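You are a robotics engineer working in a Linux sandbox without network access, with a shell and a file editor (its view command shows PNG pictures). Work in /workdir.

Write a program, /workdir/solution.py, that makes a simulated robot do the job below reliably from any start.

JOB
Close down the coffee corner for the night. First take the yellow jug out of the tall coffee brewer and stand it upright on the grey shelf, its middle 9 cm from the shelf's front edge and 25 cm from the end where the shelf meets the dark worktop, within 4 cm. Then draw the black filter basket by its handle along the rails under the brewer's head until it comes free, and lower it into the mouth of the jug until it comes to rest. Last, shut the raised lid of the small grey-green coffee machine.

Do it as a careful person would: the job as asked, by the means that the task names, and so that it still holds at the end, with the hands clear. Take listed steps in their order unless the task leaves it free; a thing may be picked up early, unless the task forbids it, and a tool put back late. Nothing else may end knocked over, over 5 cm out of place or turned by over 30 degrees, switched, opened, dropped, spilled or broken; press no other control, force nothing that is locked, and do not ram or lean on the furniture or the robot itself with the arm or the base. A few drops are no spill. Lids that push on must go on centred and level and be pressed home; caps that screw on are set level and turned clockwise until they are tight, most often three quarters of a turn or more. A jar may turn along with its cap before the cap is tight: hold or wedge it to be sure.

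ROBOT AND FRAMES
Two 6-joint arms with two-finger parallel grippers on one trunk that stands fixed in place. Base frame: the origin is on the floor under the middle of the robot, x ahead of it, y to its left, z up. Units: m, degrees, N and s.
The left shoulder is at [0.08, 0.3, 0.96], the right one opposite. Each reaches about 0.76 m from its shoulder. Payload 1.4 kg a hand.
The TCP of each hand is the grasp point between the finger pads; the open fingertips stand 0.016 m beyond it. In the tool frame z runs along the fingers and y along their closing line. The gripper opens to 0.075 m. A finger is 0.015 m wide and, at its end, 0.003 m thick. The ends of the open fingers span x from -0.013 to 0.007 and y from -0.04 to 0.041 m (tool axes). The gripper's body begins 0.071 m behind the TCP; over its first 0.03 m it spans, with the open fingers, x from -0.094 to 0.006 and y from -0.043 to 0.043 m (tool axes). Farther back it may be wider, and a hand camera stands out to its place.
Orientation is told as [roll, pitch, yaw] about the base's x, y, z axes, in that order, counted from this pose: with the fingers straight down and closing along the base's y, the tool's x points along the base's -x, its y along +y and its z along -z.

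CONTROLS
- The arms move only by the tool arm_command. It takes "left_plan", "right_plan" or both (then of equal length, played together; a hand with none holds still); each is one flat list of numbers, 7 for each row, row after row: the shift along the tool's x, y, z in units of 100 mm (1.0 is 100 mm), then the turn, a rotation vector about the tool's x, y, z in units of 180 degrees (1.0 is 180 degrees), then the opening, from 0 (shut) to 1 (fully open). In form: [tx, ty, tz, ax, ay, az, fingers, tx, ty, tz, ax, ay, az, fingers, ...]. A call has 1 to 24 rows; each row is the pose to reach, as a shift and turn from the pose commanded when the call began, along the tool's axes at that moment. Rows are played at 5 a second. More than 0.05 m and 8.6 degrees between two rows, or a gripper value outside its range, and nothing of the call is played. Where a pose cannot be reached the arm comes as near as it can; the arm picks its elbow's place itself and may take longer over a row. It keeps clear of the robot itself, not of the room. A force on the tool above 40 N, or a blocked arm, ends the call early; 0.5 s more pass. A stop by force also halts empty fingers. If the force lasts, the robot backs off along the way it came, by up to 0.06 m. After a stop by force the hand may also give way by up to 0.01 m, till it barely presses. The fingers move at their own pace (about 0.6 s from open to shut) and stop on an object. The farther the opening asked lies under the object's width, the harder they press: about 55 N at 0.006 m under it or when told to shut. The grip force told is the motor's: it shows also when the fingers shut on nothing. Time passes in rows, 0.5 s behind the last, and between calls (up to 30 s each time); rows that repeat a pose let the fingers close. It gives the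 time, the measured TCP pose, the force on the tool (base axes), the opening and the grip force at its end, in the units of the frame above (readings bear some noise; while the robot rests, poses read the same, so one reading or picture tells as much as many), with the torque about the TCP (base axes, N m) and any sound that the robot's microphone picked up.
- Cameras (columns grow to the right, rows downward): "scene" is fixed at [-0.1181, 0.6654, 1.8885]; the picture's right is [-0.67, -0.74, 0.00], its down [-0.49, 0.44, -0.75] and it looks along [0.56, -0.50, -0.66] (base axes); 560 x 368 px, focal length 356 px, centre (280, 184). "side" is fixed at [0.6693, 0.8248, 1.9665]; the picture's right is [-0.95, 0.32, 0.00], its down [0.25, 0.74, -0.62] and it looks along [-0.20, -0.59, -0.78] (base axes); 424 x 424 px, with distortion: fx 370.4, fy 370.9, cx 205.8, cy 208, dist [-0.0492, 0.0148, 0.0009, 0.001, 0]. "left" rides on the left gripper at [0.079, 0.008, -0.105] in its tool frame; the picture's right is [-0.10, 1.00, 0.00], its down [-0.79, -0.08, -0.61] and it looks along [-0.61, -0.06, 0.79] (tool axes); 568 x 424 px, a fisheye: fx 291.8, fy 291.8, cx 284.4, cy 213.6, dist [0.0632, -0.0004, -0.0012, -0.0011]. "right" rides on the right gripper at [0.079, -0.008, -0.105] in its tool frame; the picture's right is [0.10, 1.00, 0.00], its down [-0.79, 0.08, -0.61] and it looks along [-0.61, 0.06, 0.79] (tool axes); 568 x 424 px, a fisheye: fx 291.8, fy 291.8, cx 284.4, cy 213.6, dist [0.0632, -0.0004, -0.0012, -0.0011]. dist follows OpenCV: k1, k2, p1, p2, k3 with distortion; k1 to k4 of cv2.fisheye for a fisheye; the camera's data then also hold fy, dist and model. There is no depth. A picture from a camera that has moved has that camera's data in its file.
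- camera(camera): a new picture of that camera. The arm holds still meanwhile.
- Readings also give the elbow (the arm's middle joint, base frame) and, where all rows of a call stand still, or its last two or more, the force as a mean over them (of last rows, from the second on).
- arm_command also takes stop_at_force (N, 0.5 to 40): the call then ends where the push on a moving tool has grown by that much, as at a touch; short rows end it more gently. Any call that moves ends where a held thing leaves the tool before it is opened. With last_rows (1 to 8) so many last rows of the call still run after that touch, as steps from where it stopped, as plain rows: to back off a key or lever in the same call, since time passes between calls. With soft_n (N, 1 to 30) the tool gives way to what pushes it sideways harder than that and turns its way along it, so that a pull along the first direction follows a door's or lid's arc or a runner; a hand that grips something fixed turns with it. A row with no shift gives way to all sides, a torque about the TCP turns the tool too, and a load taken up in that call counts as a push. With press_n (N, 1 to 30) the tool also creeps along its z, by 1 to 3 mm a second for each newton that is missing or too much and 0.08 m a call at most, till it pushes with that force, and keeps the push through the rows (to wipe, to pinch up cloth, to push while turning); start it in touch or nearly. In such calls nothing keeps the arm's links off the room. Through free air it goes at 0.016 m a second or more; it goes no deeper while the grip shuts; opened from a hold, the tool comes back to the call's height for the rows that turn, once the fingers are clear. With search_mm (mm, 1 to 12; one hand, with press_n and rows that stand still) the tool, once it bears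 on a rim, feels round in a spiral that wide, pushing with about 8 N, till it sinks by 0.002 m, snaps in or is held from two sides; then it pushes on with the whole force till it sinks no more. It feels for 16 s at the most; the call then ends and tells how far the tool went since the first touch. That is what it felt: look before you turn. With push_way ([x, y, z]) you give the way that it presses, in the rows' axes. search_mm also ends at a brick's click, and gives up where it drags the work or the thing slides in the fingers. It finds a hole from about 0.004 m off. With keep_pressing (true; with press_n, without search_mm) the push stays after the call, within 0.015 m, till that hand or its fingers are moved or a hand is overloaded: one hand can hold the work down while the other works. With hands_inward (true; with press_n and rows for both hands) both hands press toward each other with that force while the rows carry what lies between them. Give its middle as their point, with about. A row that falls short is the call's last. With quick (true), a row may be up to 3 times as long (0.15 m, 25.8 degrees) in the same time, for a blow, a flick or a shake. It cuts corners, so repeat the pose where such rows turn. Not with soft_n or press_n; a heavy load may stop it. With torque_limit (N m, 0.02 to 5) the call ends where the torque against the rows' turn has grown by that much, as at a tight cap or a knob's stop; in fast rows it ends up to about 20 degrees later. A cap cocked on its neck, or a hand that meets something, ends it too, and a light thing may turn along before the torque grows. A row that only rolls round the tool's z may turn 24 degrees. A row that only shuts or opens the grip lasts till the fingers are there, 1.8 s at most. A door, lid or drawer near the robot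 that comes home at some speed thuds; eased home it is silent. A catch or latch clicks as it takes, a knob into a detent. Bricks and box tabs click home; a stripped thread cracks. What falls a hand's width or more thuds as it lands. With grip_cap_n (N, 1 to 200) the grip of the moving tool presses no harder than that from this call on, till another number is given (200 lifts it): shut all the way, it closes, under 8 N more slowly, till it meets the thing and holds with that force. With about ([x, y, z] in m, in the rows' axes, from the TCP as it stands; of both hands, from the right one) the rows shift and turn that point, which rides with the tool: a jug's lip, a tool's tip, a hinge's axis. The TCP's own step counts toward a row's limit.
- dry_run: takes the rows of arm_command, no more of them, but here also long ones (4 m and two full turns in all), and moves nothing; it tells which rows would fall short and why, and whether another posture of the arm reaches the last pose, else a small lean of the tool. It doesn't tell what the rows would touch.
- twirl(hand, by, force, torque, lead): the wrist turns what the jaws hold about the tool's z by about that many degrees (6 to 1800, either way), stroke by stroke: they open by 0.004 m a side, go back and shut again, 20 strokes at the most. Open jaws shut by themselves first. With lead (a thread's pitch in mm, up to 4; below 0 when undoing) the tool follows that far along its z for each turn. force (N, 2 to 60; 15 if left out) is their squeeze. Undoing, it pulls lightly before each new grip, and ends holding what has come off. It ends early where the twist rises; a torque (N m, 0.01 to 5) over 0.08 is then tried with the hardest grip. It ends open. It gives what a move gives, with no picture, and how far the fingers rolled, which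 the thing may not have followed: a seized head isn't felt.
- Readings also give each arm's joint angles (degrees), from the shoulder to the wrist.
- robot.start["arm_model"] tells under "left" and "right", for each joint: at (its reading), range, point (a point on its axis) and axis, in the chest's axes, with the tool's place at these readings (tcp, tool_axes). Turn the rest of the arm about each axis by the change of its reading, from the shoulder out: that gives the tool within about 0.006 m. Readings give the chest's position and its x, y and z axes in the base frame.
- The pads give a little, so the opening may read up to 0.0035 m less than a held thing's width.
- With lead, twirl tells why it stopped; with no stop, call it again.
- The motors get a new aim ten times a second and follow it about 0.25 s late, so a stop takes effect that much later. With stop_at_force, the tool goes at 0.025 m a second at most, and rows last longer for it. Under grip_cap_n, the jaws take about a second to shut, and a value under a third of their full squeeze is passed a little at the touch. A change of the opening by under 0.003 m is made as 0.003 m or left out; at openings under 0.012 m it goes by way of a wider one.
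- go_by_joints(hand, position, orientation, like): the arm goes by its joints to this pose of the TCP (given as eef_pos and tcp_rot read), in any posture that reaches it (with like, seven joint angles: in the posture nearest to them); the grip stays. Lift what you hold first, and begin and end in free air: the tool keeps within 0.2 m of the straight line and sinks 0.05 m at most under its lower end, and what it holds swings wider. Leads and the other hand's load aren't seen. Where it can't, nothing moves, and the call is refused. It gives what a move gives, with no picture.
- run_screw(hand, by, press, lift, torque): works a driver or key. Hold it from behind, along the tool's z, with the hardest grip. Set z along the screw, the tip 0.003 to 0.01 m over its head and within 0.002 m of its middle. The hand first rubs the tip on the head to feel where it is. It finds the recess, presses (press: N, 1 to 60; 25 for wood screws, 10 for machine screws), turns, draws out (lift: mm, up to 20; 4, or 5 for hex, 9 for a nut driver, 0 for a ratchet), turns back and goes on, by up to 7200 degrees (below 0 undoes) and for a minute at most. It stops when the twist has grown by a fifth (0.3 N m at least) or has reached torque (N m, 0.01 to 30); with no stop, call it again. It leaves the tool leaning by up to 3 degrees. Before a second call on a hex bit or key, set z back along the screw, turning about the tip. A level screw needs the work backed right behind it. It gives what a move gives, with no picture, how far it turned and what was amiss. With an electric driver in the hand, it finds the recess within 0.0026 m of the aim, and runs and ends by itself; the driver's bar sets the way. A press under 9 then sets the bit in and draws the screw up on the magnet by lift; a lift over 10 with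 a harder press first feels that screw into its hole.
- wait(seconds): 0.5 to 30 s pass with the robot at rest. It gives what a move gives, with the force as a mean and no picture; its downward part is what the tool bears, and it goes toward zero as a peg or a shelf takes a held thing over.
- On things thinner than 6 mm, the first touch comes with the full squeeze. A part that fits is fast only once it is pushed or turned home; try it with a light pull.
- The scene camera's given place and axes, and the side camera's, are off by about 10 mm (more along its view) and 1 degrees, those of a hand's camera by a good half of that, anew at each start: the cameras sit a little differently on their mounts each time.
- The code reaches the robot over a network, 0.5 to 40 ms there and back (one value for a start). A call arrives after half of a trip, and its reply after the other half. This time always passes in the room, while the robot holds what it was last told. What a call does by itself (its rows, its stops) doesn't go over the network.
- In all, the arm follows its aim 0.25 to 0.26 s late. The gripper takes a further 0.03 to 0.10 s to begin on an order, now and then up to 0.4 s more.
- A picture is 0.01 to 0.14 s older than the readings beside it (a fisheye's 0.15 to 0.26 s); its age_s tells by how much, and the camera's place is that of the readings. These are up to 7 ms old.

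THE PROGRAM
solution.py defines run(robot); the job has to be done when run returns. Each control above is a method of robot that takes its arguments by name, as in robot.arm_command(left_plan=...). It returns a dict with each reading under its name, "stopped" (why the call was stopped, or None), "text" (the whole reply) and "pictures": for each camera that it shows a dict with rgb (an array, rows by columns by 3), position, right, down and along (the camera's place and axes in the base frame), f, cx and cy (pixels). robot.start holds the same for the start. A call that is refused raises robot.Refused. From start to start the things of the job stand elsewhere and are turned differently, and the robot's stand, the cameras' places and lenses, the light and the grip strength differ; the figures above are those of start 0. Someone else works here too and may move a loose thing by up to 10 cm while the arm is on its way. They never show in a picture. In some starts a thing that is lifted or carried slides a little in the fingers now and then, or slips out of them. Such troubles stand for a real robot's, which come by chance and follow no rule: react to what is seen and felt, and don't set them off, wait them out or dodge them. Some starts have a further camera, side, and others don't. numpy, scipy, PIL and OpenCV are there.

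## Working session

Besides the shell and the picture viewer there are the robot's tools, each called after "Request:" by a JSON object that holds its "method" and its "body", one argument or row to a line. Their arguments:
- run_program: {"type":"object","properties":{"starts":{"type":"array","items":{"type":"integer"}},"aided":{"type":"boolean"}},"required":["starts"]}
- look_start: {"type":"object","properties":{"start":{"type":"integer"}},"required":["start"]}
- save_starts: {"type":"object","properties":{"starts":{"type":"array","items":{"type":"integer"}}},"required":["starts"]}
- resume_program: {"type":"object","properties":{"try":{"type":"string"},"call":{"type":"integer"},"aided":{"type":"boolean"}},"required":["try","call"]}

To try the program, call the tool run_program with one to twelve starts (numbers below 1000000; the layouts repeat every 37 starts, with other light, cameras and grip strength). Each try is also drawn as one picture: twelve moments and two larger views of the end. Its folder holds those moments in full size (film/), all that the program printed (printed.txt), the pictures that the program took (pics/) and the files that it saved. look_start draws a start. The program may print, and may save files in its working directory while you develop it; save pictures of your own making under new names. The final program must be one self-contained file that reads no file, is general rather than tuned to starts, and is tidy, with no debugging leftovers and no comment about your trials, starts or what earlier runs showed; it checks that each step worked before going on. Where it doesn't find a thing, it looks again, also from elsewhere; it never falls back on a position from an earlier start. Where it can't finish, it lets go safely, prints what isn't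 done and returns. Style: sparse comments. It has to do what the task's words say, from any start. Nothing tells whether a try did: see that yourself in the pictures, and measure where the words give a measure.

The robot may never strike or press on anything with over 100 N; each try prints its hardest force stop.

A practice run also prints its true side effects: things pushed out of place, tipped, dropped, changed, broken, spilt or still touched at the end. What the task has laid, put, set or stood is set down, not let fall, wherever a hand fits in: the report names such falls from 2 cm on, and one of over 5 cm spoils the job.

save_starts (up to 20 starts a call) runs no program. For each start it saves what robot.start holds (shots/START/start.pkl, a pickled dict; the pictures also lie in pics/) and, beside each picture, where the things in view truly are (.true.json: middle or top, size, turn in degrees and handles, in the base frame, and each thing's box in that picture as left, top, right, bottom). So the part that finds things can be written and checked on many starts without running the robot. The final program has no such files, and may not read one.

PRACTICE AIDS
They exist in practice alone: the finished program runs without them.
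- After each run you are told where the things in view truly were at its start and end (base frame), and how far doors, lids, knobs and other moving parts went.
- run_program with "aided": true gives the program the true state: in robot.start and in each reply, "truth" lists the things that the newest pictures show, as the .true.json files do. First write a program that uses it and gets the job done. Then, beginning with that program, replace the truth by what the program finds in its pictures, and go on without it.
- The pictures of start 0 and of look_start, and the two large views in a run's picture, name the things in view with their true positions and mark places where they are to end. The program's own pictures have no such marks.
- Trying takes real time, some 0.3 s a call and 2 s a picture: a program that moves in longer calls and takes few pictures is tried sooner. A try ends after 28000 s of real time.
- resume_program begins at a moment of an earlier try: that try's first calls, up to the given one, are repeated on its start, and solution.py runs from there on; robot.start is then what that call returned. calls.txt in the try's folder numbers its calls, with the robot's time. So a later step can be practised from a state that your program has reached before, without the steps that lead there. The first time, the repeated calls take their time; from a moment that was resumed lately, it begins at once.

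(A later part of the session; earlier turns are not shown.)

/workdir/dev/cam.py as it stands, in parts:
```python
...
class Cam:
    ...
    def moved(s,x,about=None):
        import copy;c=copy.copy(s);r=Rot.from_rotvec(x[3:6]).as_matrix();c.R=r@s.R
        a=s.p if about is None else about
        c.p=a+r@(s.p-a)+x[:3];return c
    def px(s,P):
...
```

View /workdir/dev/m2.png

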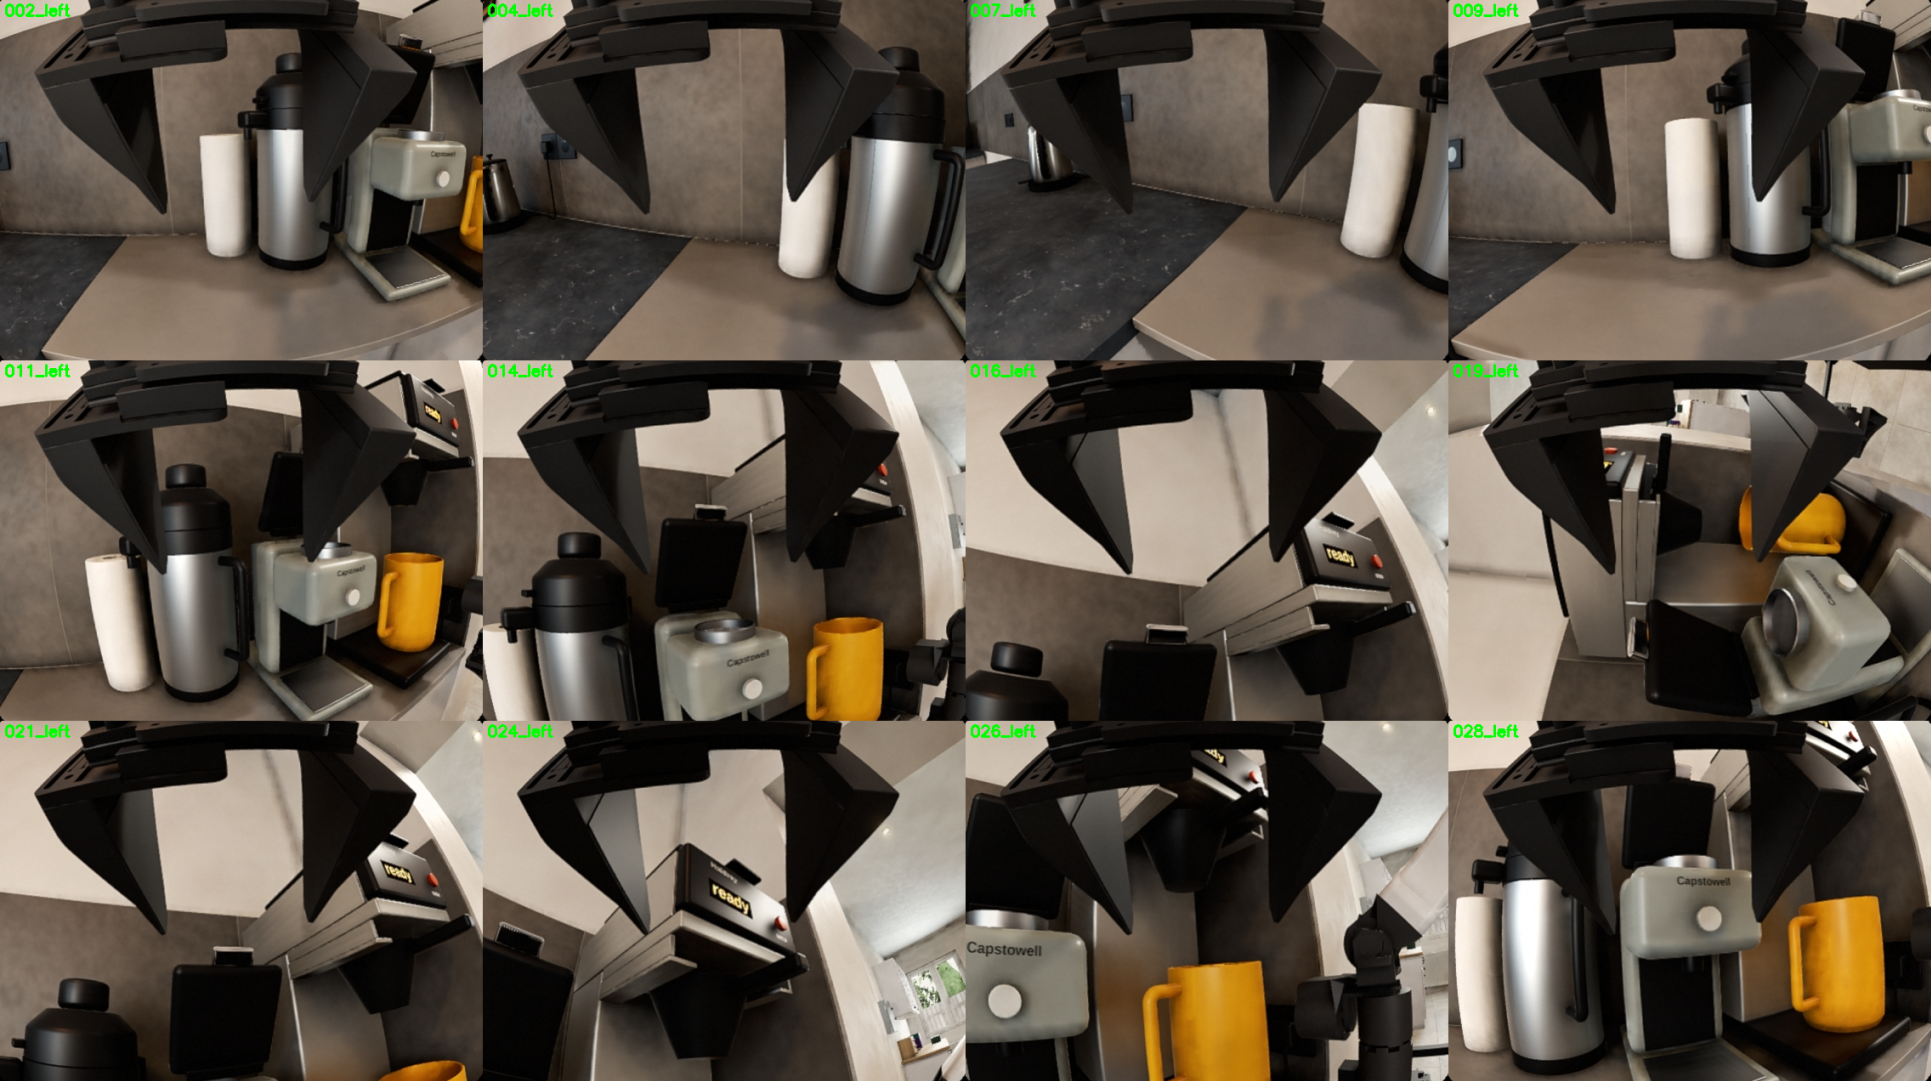

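View /workdir/dev/m.png

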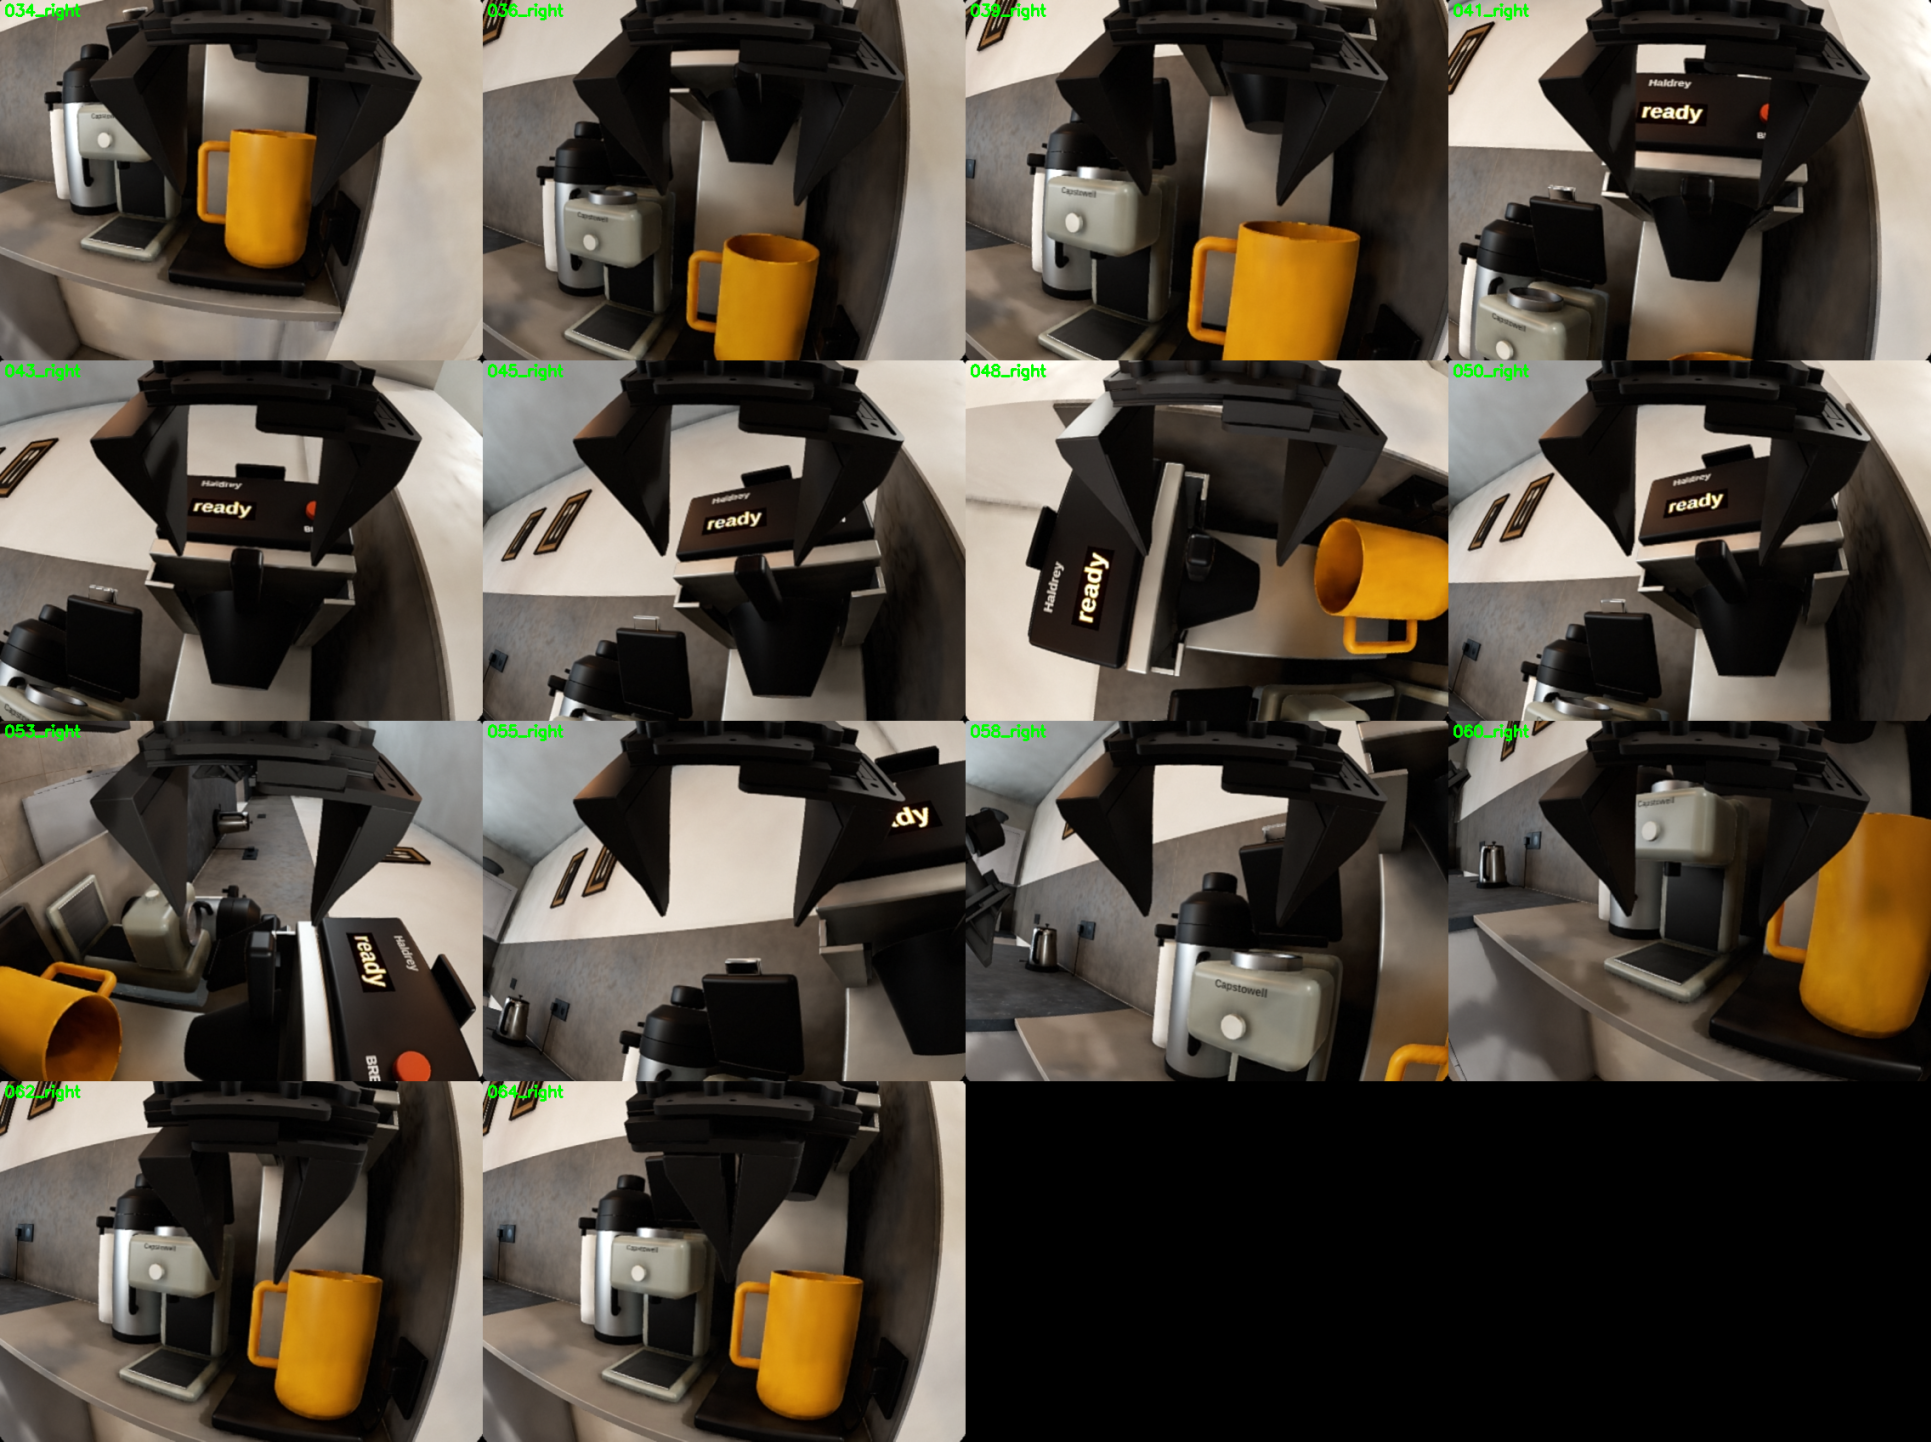

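```bash
cd /workdir; cat > dev/zoom.py <<'E'
import cv2,sys,numpy as np
def up(f,k=3,g=0.6):
    i=cv2.imread(f) if isinstance(f,str) else f
    if isinstance(f,str) and ('left' in f or 'right' in f): i=i[::-1,::-1]
    i=(255*(i/255.)**g).astype(np.uint8)
    return cv2.resize(i,None,fx=k,fy=k,interpolation=cv2.INTER_CUBIC)
if __name__=='__main__':
    for n,f in enumerate(sys.argv[1:]): cv2.imwrite(f'dev/z{n}.png',up(f))
E
P=runs/005_start9/pics; python3 dev/zoom.py $P/034_right.png $P/048_right.png $P/011_left.png $P/021_left.png
```

```text
(no output)
```

View /workdir/dev/z0.png

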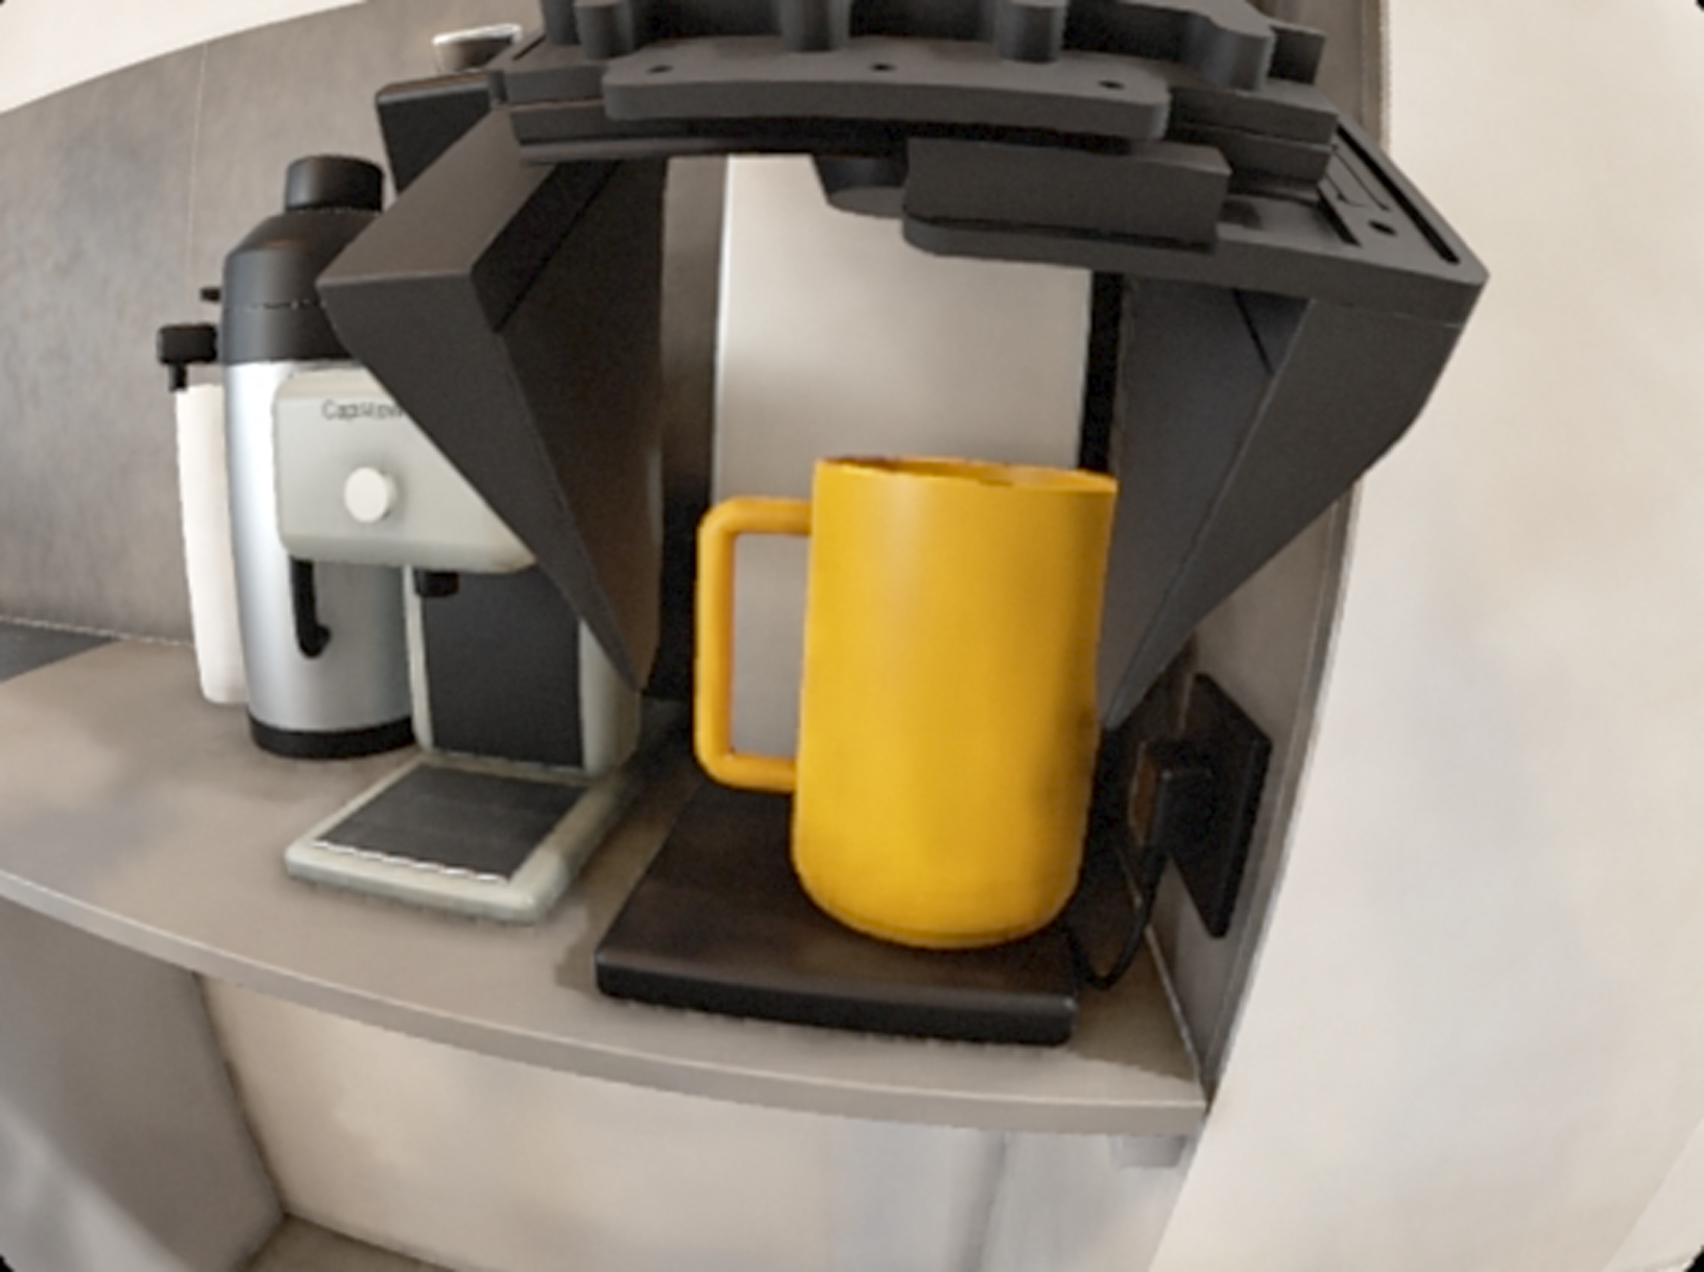

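View /workdir/dev/z1.png

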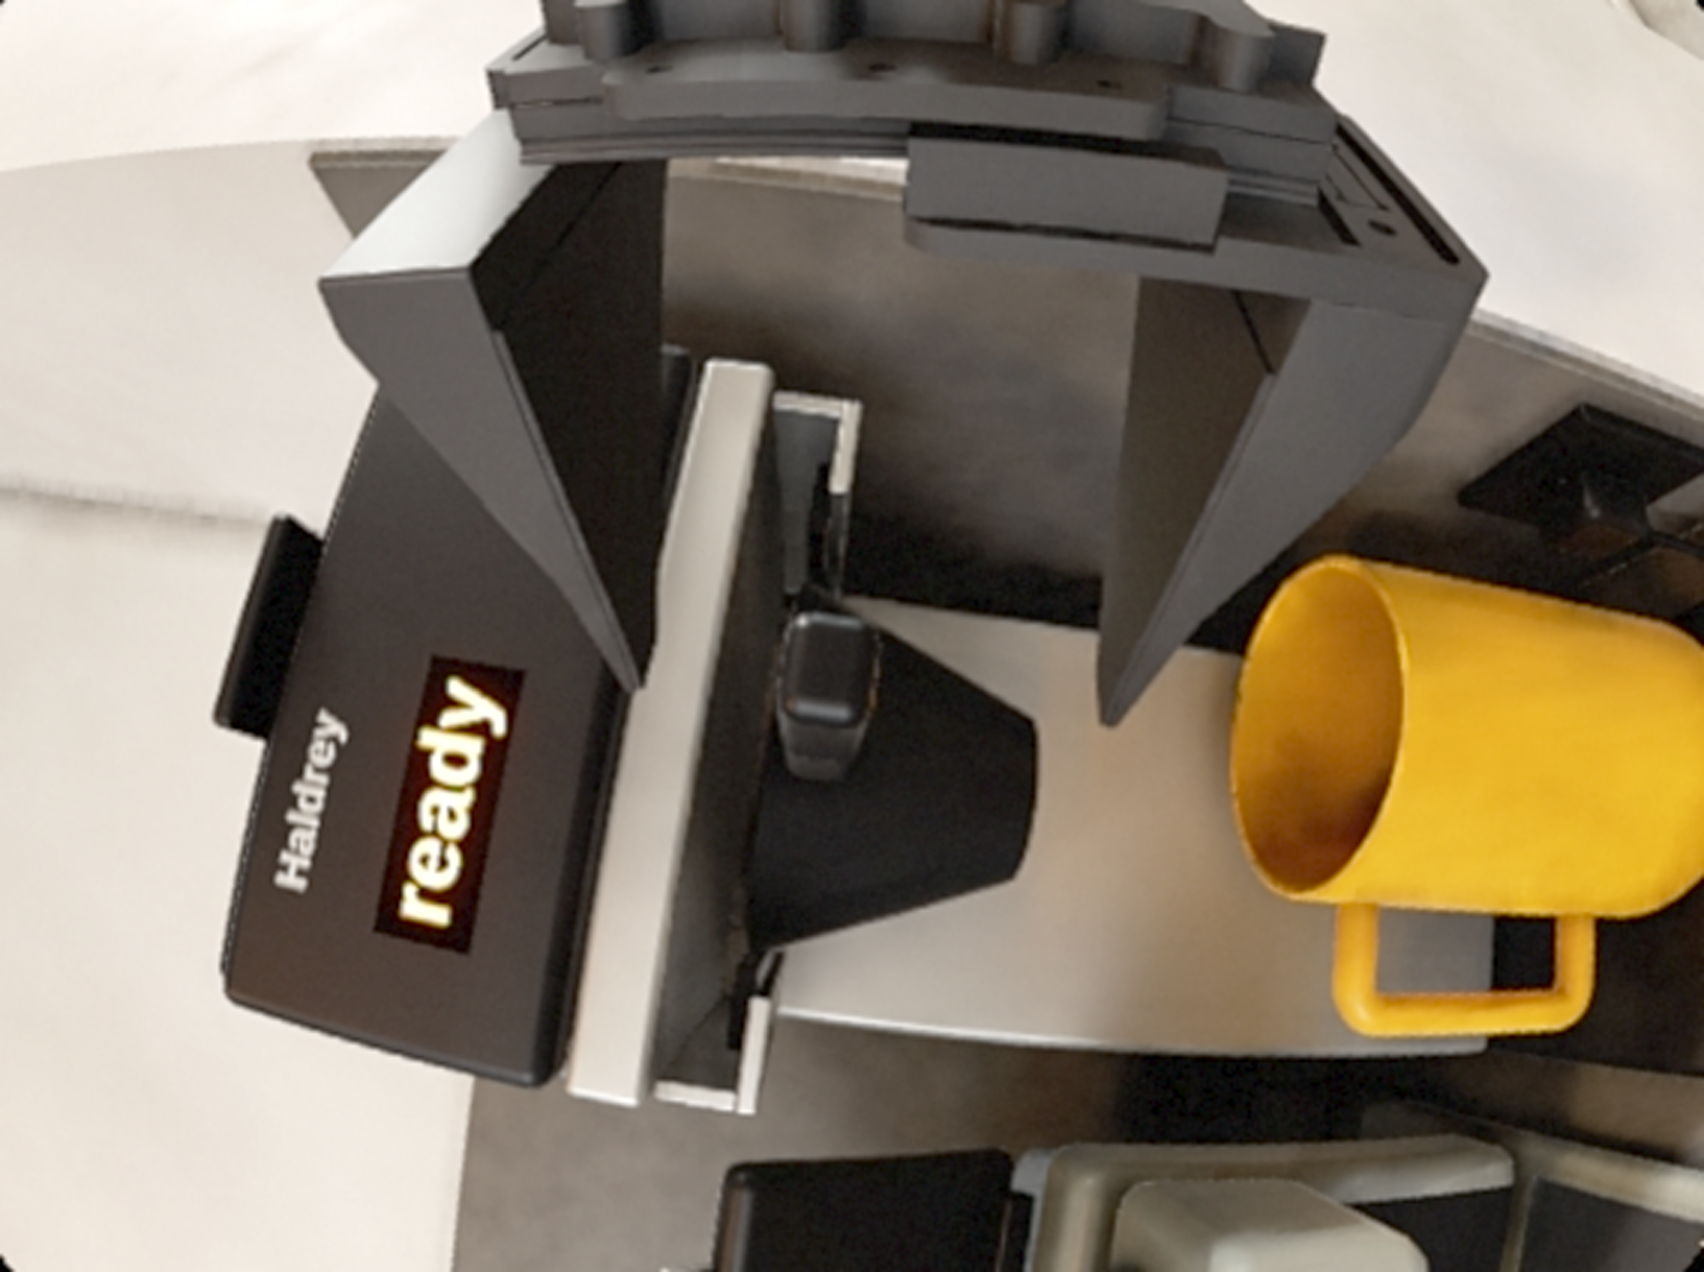

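View /workdir/dev/z2.png

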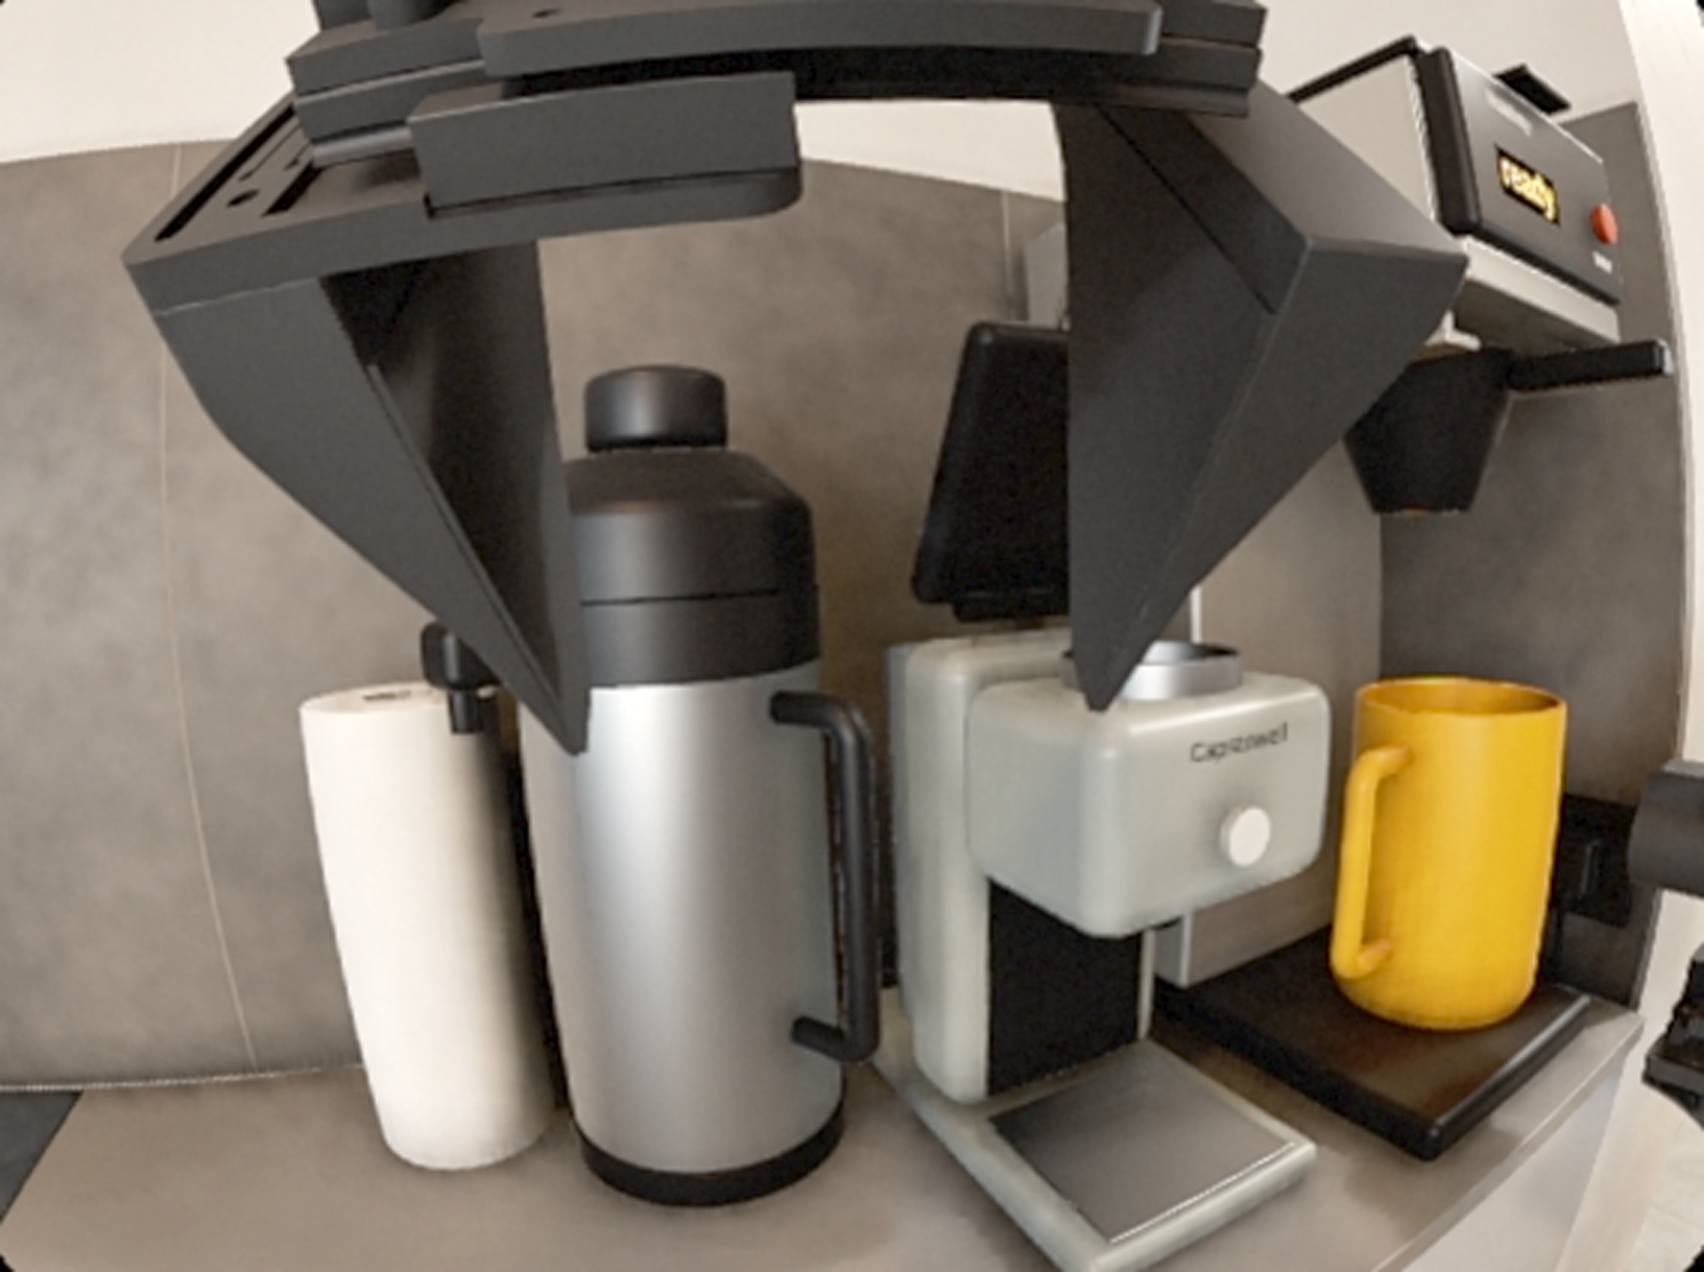

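View /workdir/dev/z3.png

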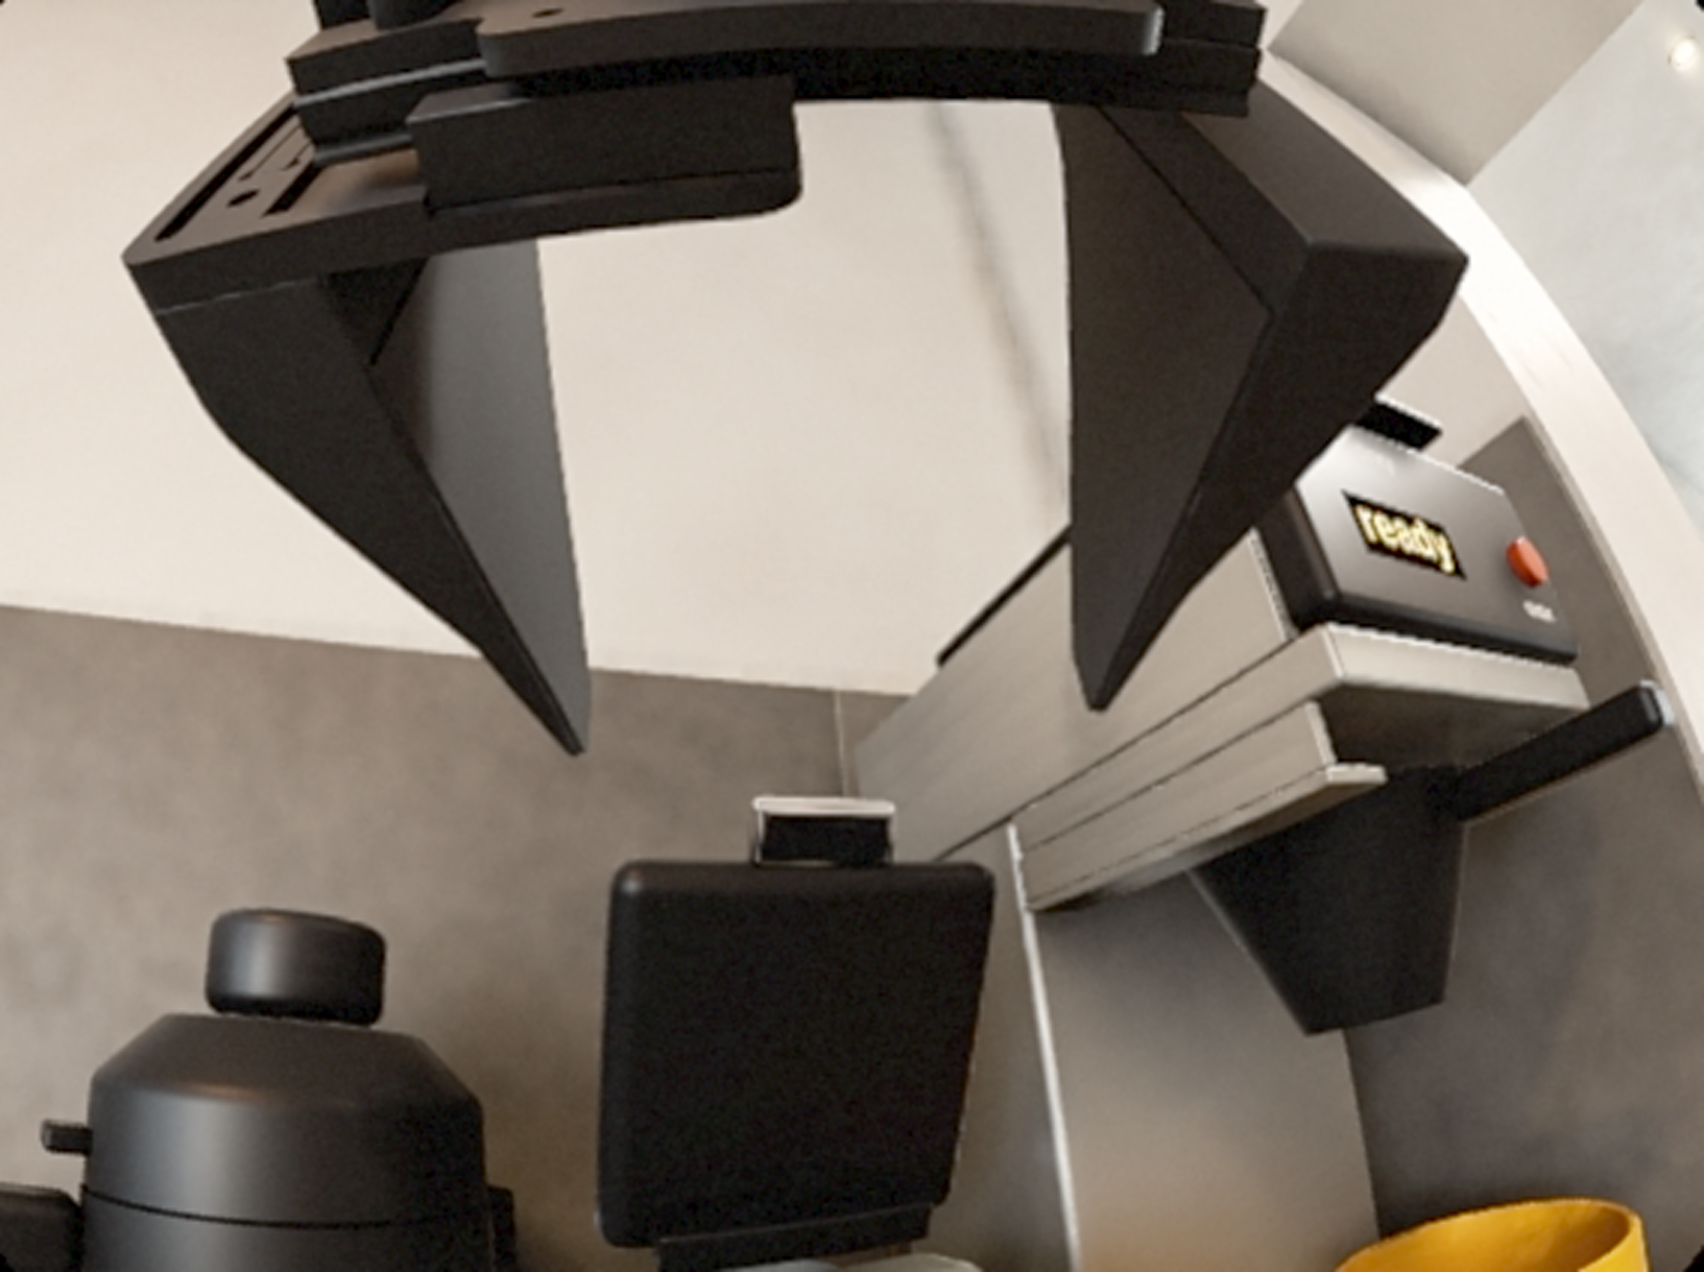

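```bash
cd /workdir; cat > dev/ba0.py <<'E'
import sys,json
sys.path.insert(0,'dev')
from cam import *
np.set_printoptions(precision=1,suppress=True,linewidth=200)
yb,yp=-0.135,0.082
P0=dict(yw=-.29,xw=.84,xp=.48,wp=.1,gx0=.52,gx1=.63,gw=.055,gz=.925,kx=.64,kw=.05,kz=.93,xt=.44,zt=1.5,sx=.47,sw=.1,sz0=1.33,sz1=1.345,rx=.48,rw=.095,ri=.075,rz=1.3,dx=.467,dy0=-.07,dy1=-.13,dz0=1.38,dz1=1.4,cx=.565,colx=.66,colw=.1,ax=.7,ay=.27,az=1.3,j1=.55,j2=-.05,lx=.59,lz=1.3,lw=.06,lx0=.66,lz0=1.19,catx=.59,catz=1.33,hx1=.82,hw=.1,hz=1.45,hx0=.48,sox0=.47,sox1=.55,soz0=.96,soz1=1.04,hend=.4175)
pts=dict(pb='.512,yp,1.1',rb='.460,-.197,1.392',sfr='.44,yw,.9',bj='xw,.67,.9',plt='xp,yb+wp,.928',plb='xp,yb+wp,.9',prt='xp,yb-wp,.928',prb='xp,yb-wp,.9',
gfl='gx0,yp+gw,gz',gfr='gx0,yp-gw,gz',gbl='gx1,yp+gw,gz',gbr='gx1,yp-gw,gz',kl='kx,yp+kw,kz',kr='kx,yp-kw,kz',tc='xt,yw,zt',
str_='sx,yb-sw,sz1',sbr='sx,yb-sw,sz0',stl='sx,yb+sw,sz1',sbl='sx,yb+sw,sz0',rro='rx,yb-rw,rz',rri='rx,yb-ri,rz',rrt='rx,yb-rw,sz0',rlo='rx,yb+rw,rz',rli='rx,yb+ri,rz',rlt='rx,yb+rw,sz0',
dtl='dx,dy0,dz1',dtr='dx,dy1,dz1',dbl='dx,dy0,dz0',dbr='dx,dy1,dz0',he='hend,yb,1.301',cb='cx,yb,1.23',cl='colx,yb+colw,.928',cr='colx,yb-colw,.928',knob='ax,ay,az',roll='.765,.4,1.155',j1t='xw,j1,zt',j1b='xw,j1,.9',j2t='xw,j2,zt',
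cat='catx,yp,catz',ltl='lx,yp+lw,lz',ltr='lx,yp-lw,lz',lbl='lx0,yp+lw,lz0',lbr='lx0,yp-lw,lz0',hbl='hx1,yb+hw,hz',hbr='hx1,yb-hw,hz',hfl='hx0,yb+hw,hz',so1='sox1,yw+.008,soz1',so2='sox0,yw+.008,soz1',so3='sox0,yw+.008,soz0')
obs={
'runs/005_start9/pics/034_right':dict(pb=(367,494),sfr=(1207,1103),bj=(122,640),plt=(597,955),plb=(598,995),prt=(1077,997),prb=(1070,1043),gfl=(320,843),gfr=(507,881),gbr=(590,786),gbl=(425,765),kl=(435,748),kr=(583,768),so1=(1200,675),so2=(1272,738),so3=(1225,938),cb=(868,200),knob=(335,163),j1t=(205,42),cat=(477,32),ltl=(376,92)),
'runs/005_start9/pics/048_right':dict(tc=(310,153),str_=(707,361),sbr=(770,367),stl=(568,1095),sbl=(636,1104),rro=(861,403),rri=(846,492),rrt=(775,394),rlo=(754,1114),rli=(770,997),rlt=(656,1101),dtl=(374,931),dtr=(432,657),dbr=(525,671),dbl=(469,953),he=(826,665),cl=(1490,1050),ltr=(725,1165),lbr=(1012,1150),so2=(1585,403),so1=(1458,497)),
'runs/005_start9/pics/011_left':dict(pb=(1250,837),rb=(1606,223),tc=(1634,102),sfr=(1643,1018),bj=(82,1092),plt=(1435,1128),plb=(1430,1160),prt=(1590,998),gbl=(987,1118),gfl=(1112,1243),gfr=(1298,1145),gbr=(1140,1050),kl=(987,1096),kr=(1138,1040),cl=(1185,987),he=(1665,358),cb=(1420,512),dtl=(1496,146),dtr=(1556,183),dbr=(1561,227),dbl=(1500,189),knob=(656,372),roll=(388,696),j1t=(179,146),j1b=(257,1072),j2t=(1005,190),ltl=(972,322),lbl=(912,600),hfl=(1412,50)),
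'runs/005_start9/pics/021_left':dict(rb=(1530,561),dtl=(1343,490),dtr=(1447,529),dbr=(1466,581),dbl=(1361,547),stl=(1325,627),sbl=(1340,680),str_=(1577,668),sbr=(1589,706),rlt=(1310,703),rlo=(1328,783),rli=(1385,781),tc=(1524,415),he=(1658,707),cb=(1377,1018),cat=(824,800),ltl=(612,863),ltr=(995,866),lbl=(597,1245),lbr=(948,1200),knob=(298,920),j2t=(837,690),hbl=(857,750)),
'shots/0/pics/000_scene':dict(hbl=(508,110),hbr=(685,52),hfl=(805,238),tc=(1077,72),rb=(968,246),pb=(657,670),plt=(790,768),prt=(920,672),he=(943,400),knob=(290,445),roll=(135,647),sfr=(975,680),j2t=(483,35),cat=(583,385),rlo=(790,412))}
cams=[];U=[]
for f,o in obs.items():
    c=Cam(json.load(open(f+'.json')));u=np.array(list(o.values()),float)
    if 'runs' in f: c.p[1]+=.1;u=np.array([568,424])-u/3
    else: u=u/4+[120,30]
    cams.append(c);U.append(u)
keys=list(P0)
def res(x):
    env=dict(zip(keys,x));env.update(yb=yb,yp=yp);o=[]
    for i,(c,u,ob) in enumerate(zip(cams,U,obs.values())):
        d=x[len(keys)+6*i:][:6]
        o+=list((c.moved(d).px([eval(pts[k],env) for k in ob])-u).ravel())+list(d[:3]/.02)+list(d[3:]/.1)
    return np.r_[o,(x[:len(keys)]-list(P0.values()))/.1]
r=least_squares(res,np.r_[list(P0.values()),np.zeros(30)],loss='soft_l1')
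print({k:round(v,4) for k,v in zip(keys,r.x.tolist())});print(np.median(abs(r.fun)),np.abs(r.fun).max())
for i,c in enumerate(cams):
    d=r.x[len(keys)+6*i:][:6];print(d[:3]*1000,np.degrees(d[3:]))
E
python3 dev/ba0.py
```

```text
{'yw': -0.2888, 'xw': 0.84, 'xp': 0.4682, 'wp': 0.097, 'gx0': 0.5146, 'gx1': 0.6259, 'gw': 0.056, 'gz': 0.9216, 'kx': 0.6281, 'kw': 0.0509, 'kz': 0.9319, 'xt': 0.4512, 'zt': 1.4979, 'sx': 0.4741, 'sw': 0.099, 'sz0': 1.3299, 'sz1': 1.348, 'rx': 0.4892, 'rw': 0.1003, 'ri': 0.0698, 'rz': 1.3037, 'dx': 0.4654, 'dy0': -0.0651, 'dy1': -0.1342, 'dz0': 1.375, 'dz1': 1.3993, 'cx': 0.5654, 'colx': 0.6583, 'colw': 0.0976, 'ax': 0.709, 'ay': 0.262, 'az': 1.3086, 'j1': 0.5431, 'j2': -0.0389, 'lx': 0.6001, 'lz': 1.3124, 'lw': 0.0674, 'lx0': 0.6666, 'lz0': 1.1905, 'catx': 0.5897, 'catz': 1.3323, 'hx1': 0.8114, 'hw': 0.0999, 'hz': 1.4444, 'hx0': 0.4843, 'sox0': 0.4606, 'sox1': 0.5425, 'soz0': 0.9635, 'soz1': 1.0437, 'hend': 0.4193}
0.24736242385172807 9.272669674290853
[-4.1  0.9 -5.3] [0.4 1.2 1.2]
[-2.7  4.4 -0.9] [-0.5  0.1  0.3]
[ 8.  -7.4 -2.4] [-2.1 -1.2  0.1]
[ 1.1 -9.8  7.3] [-0.9 -0.8 -1.4]
[ 2.3 -4.6 -6. ] [-0.1 -1.6 -0.7]
```

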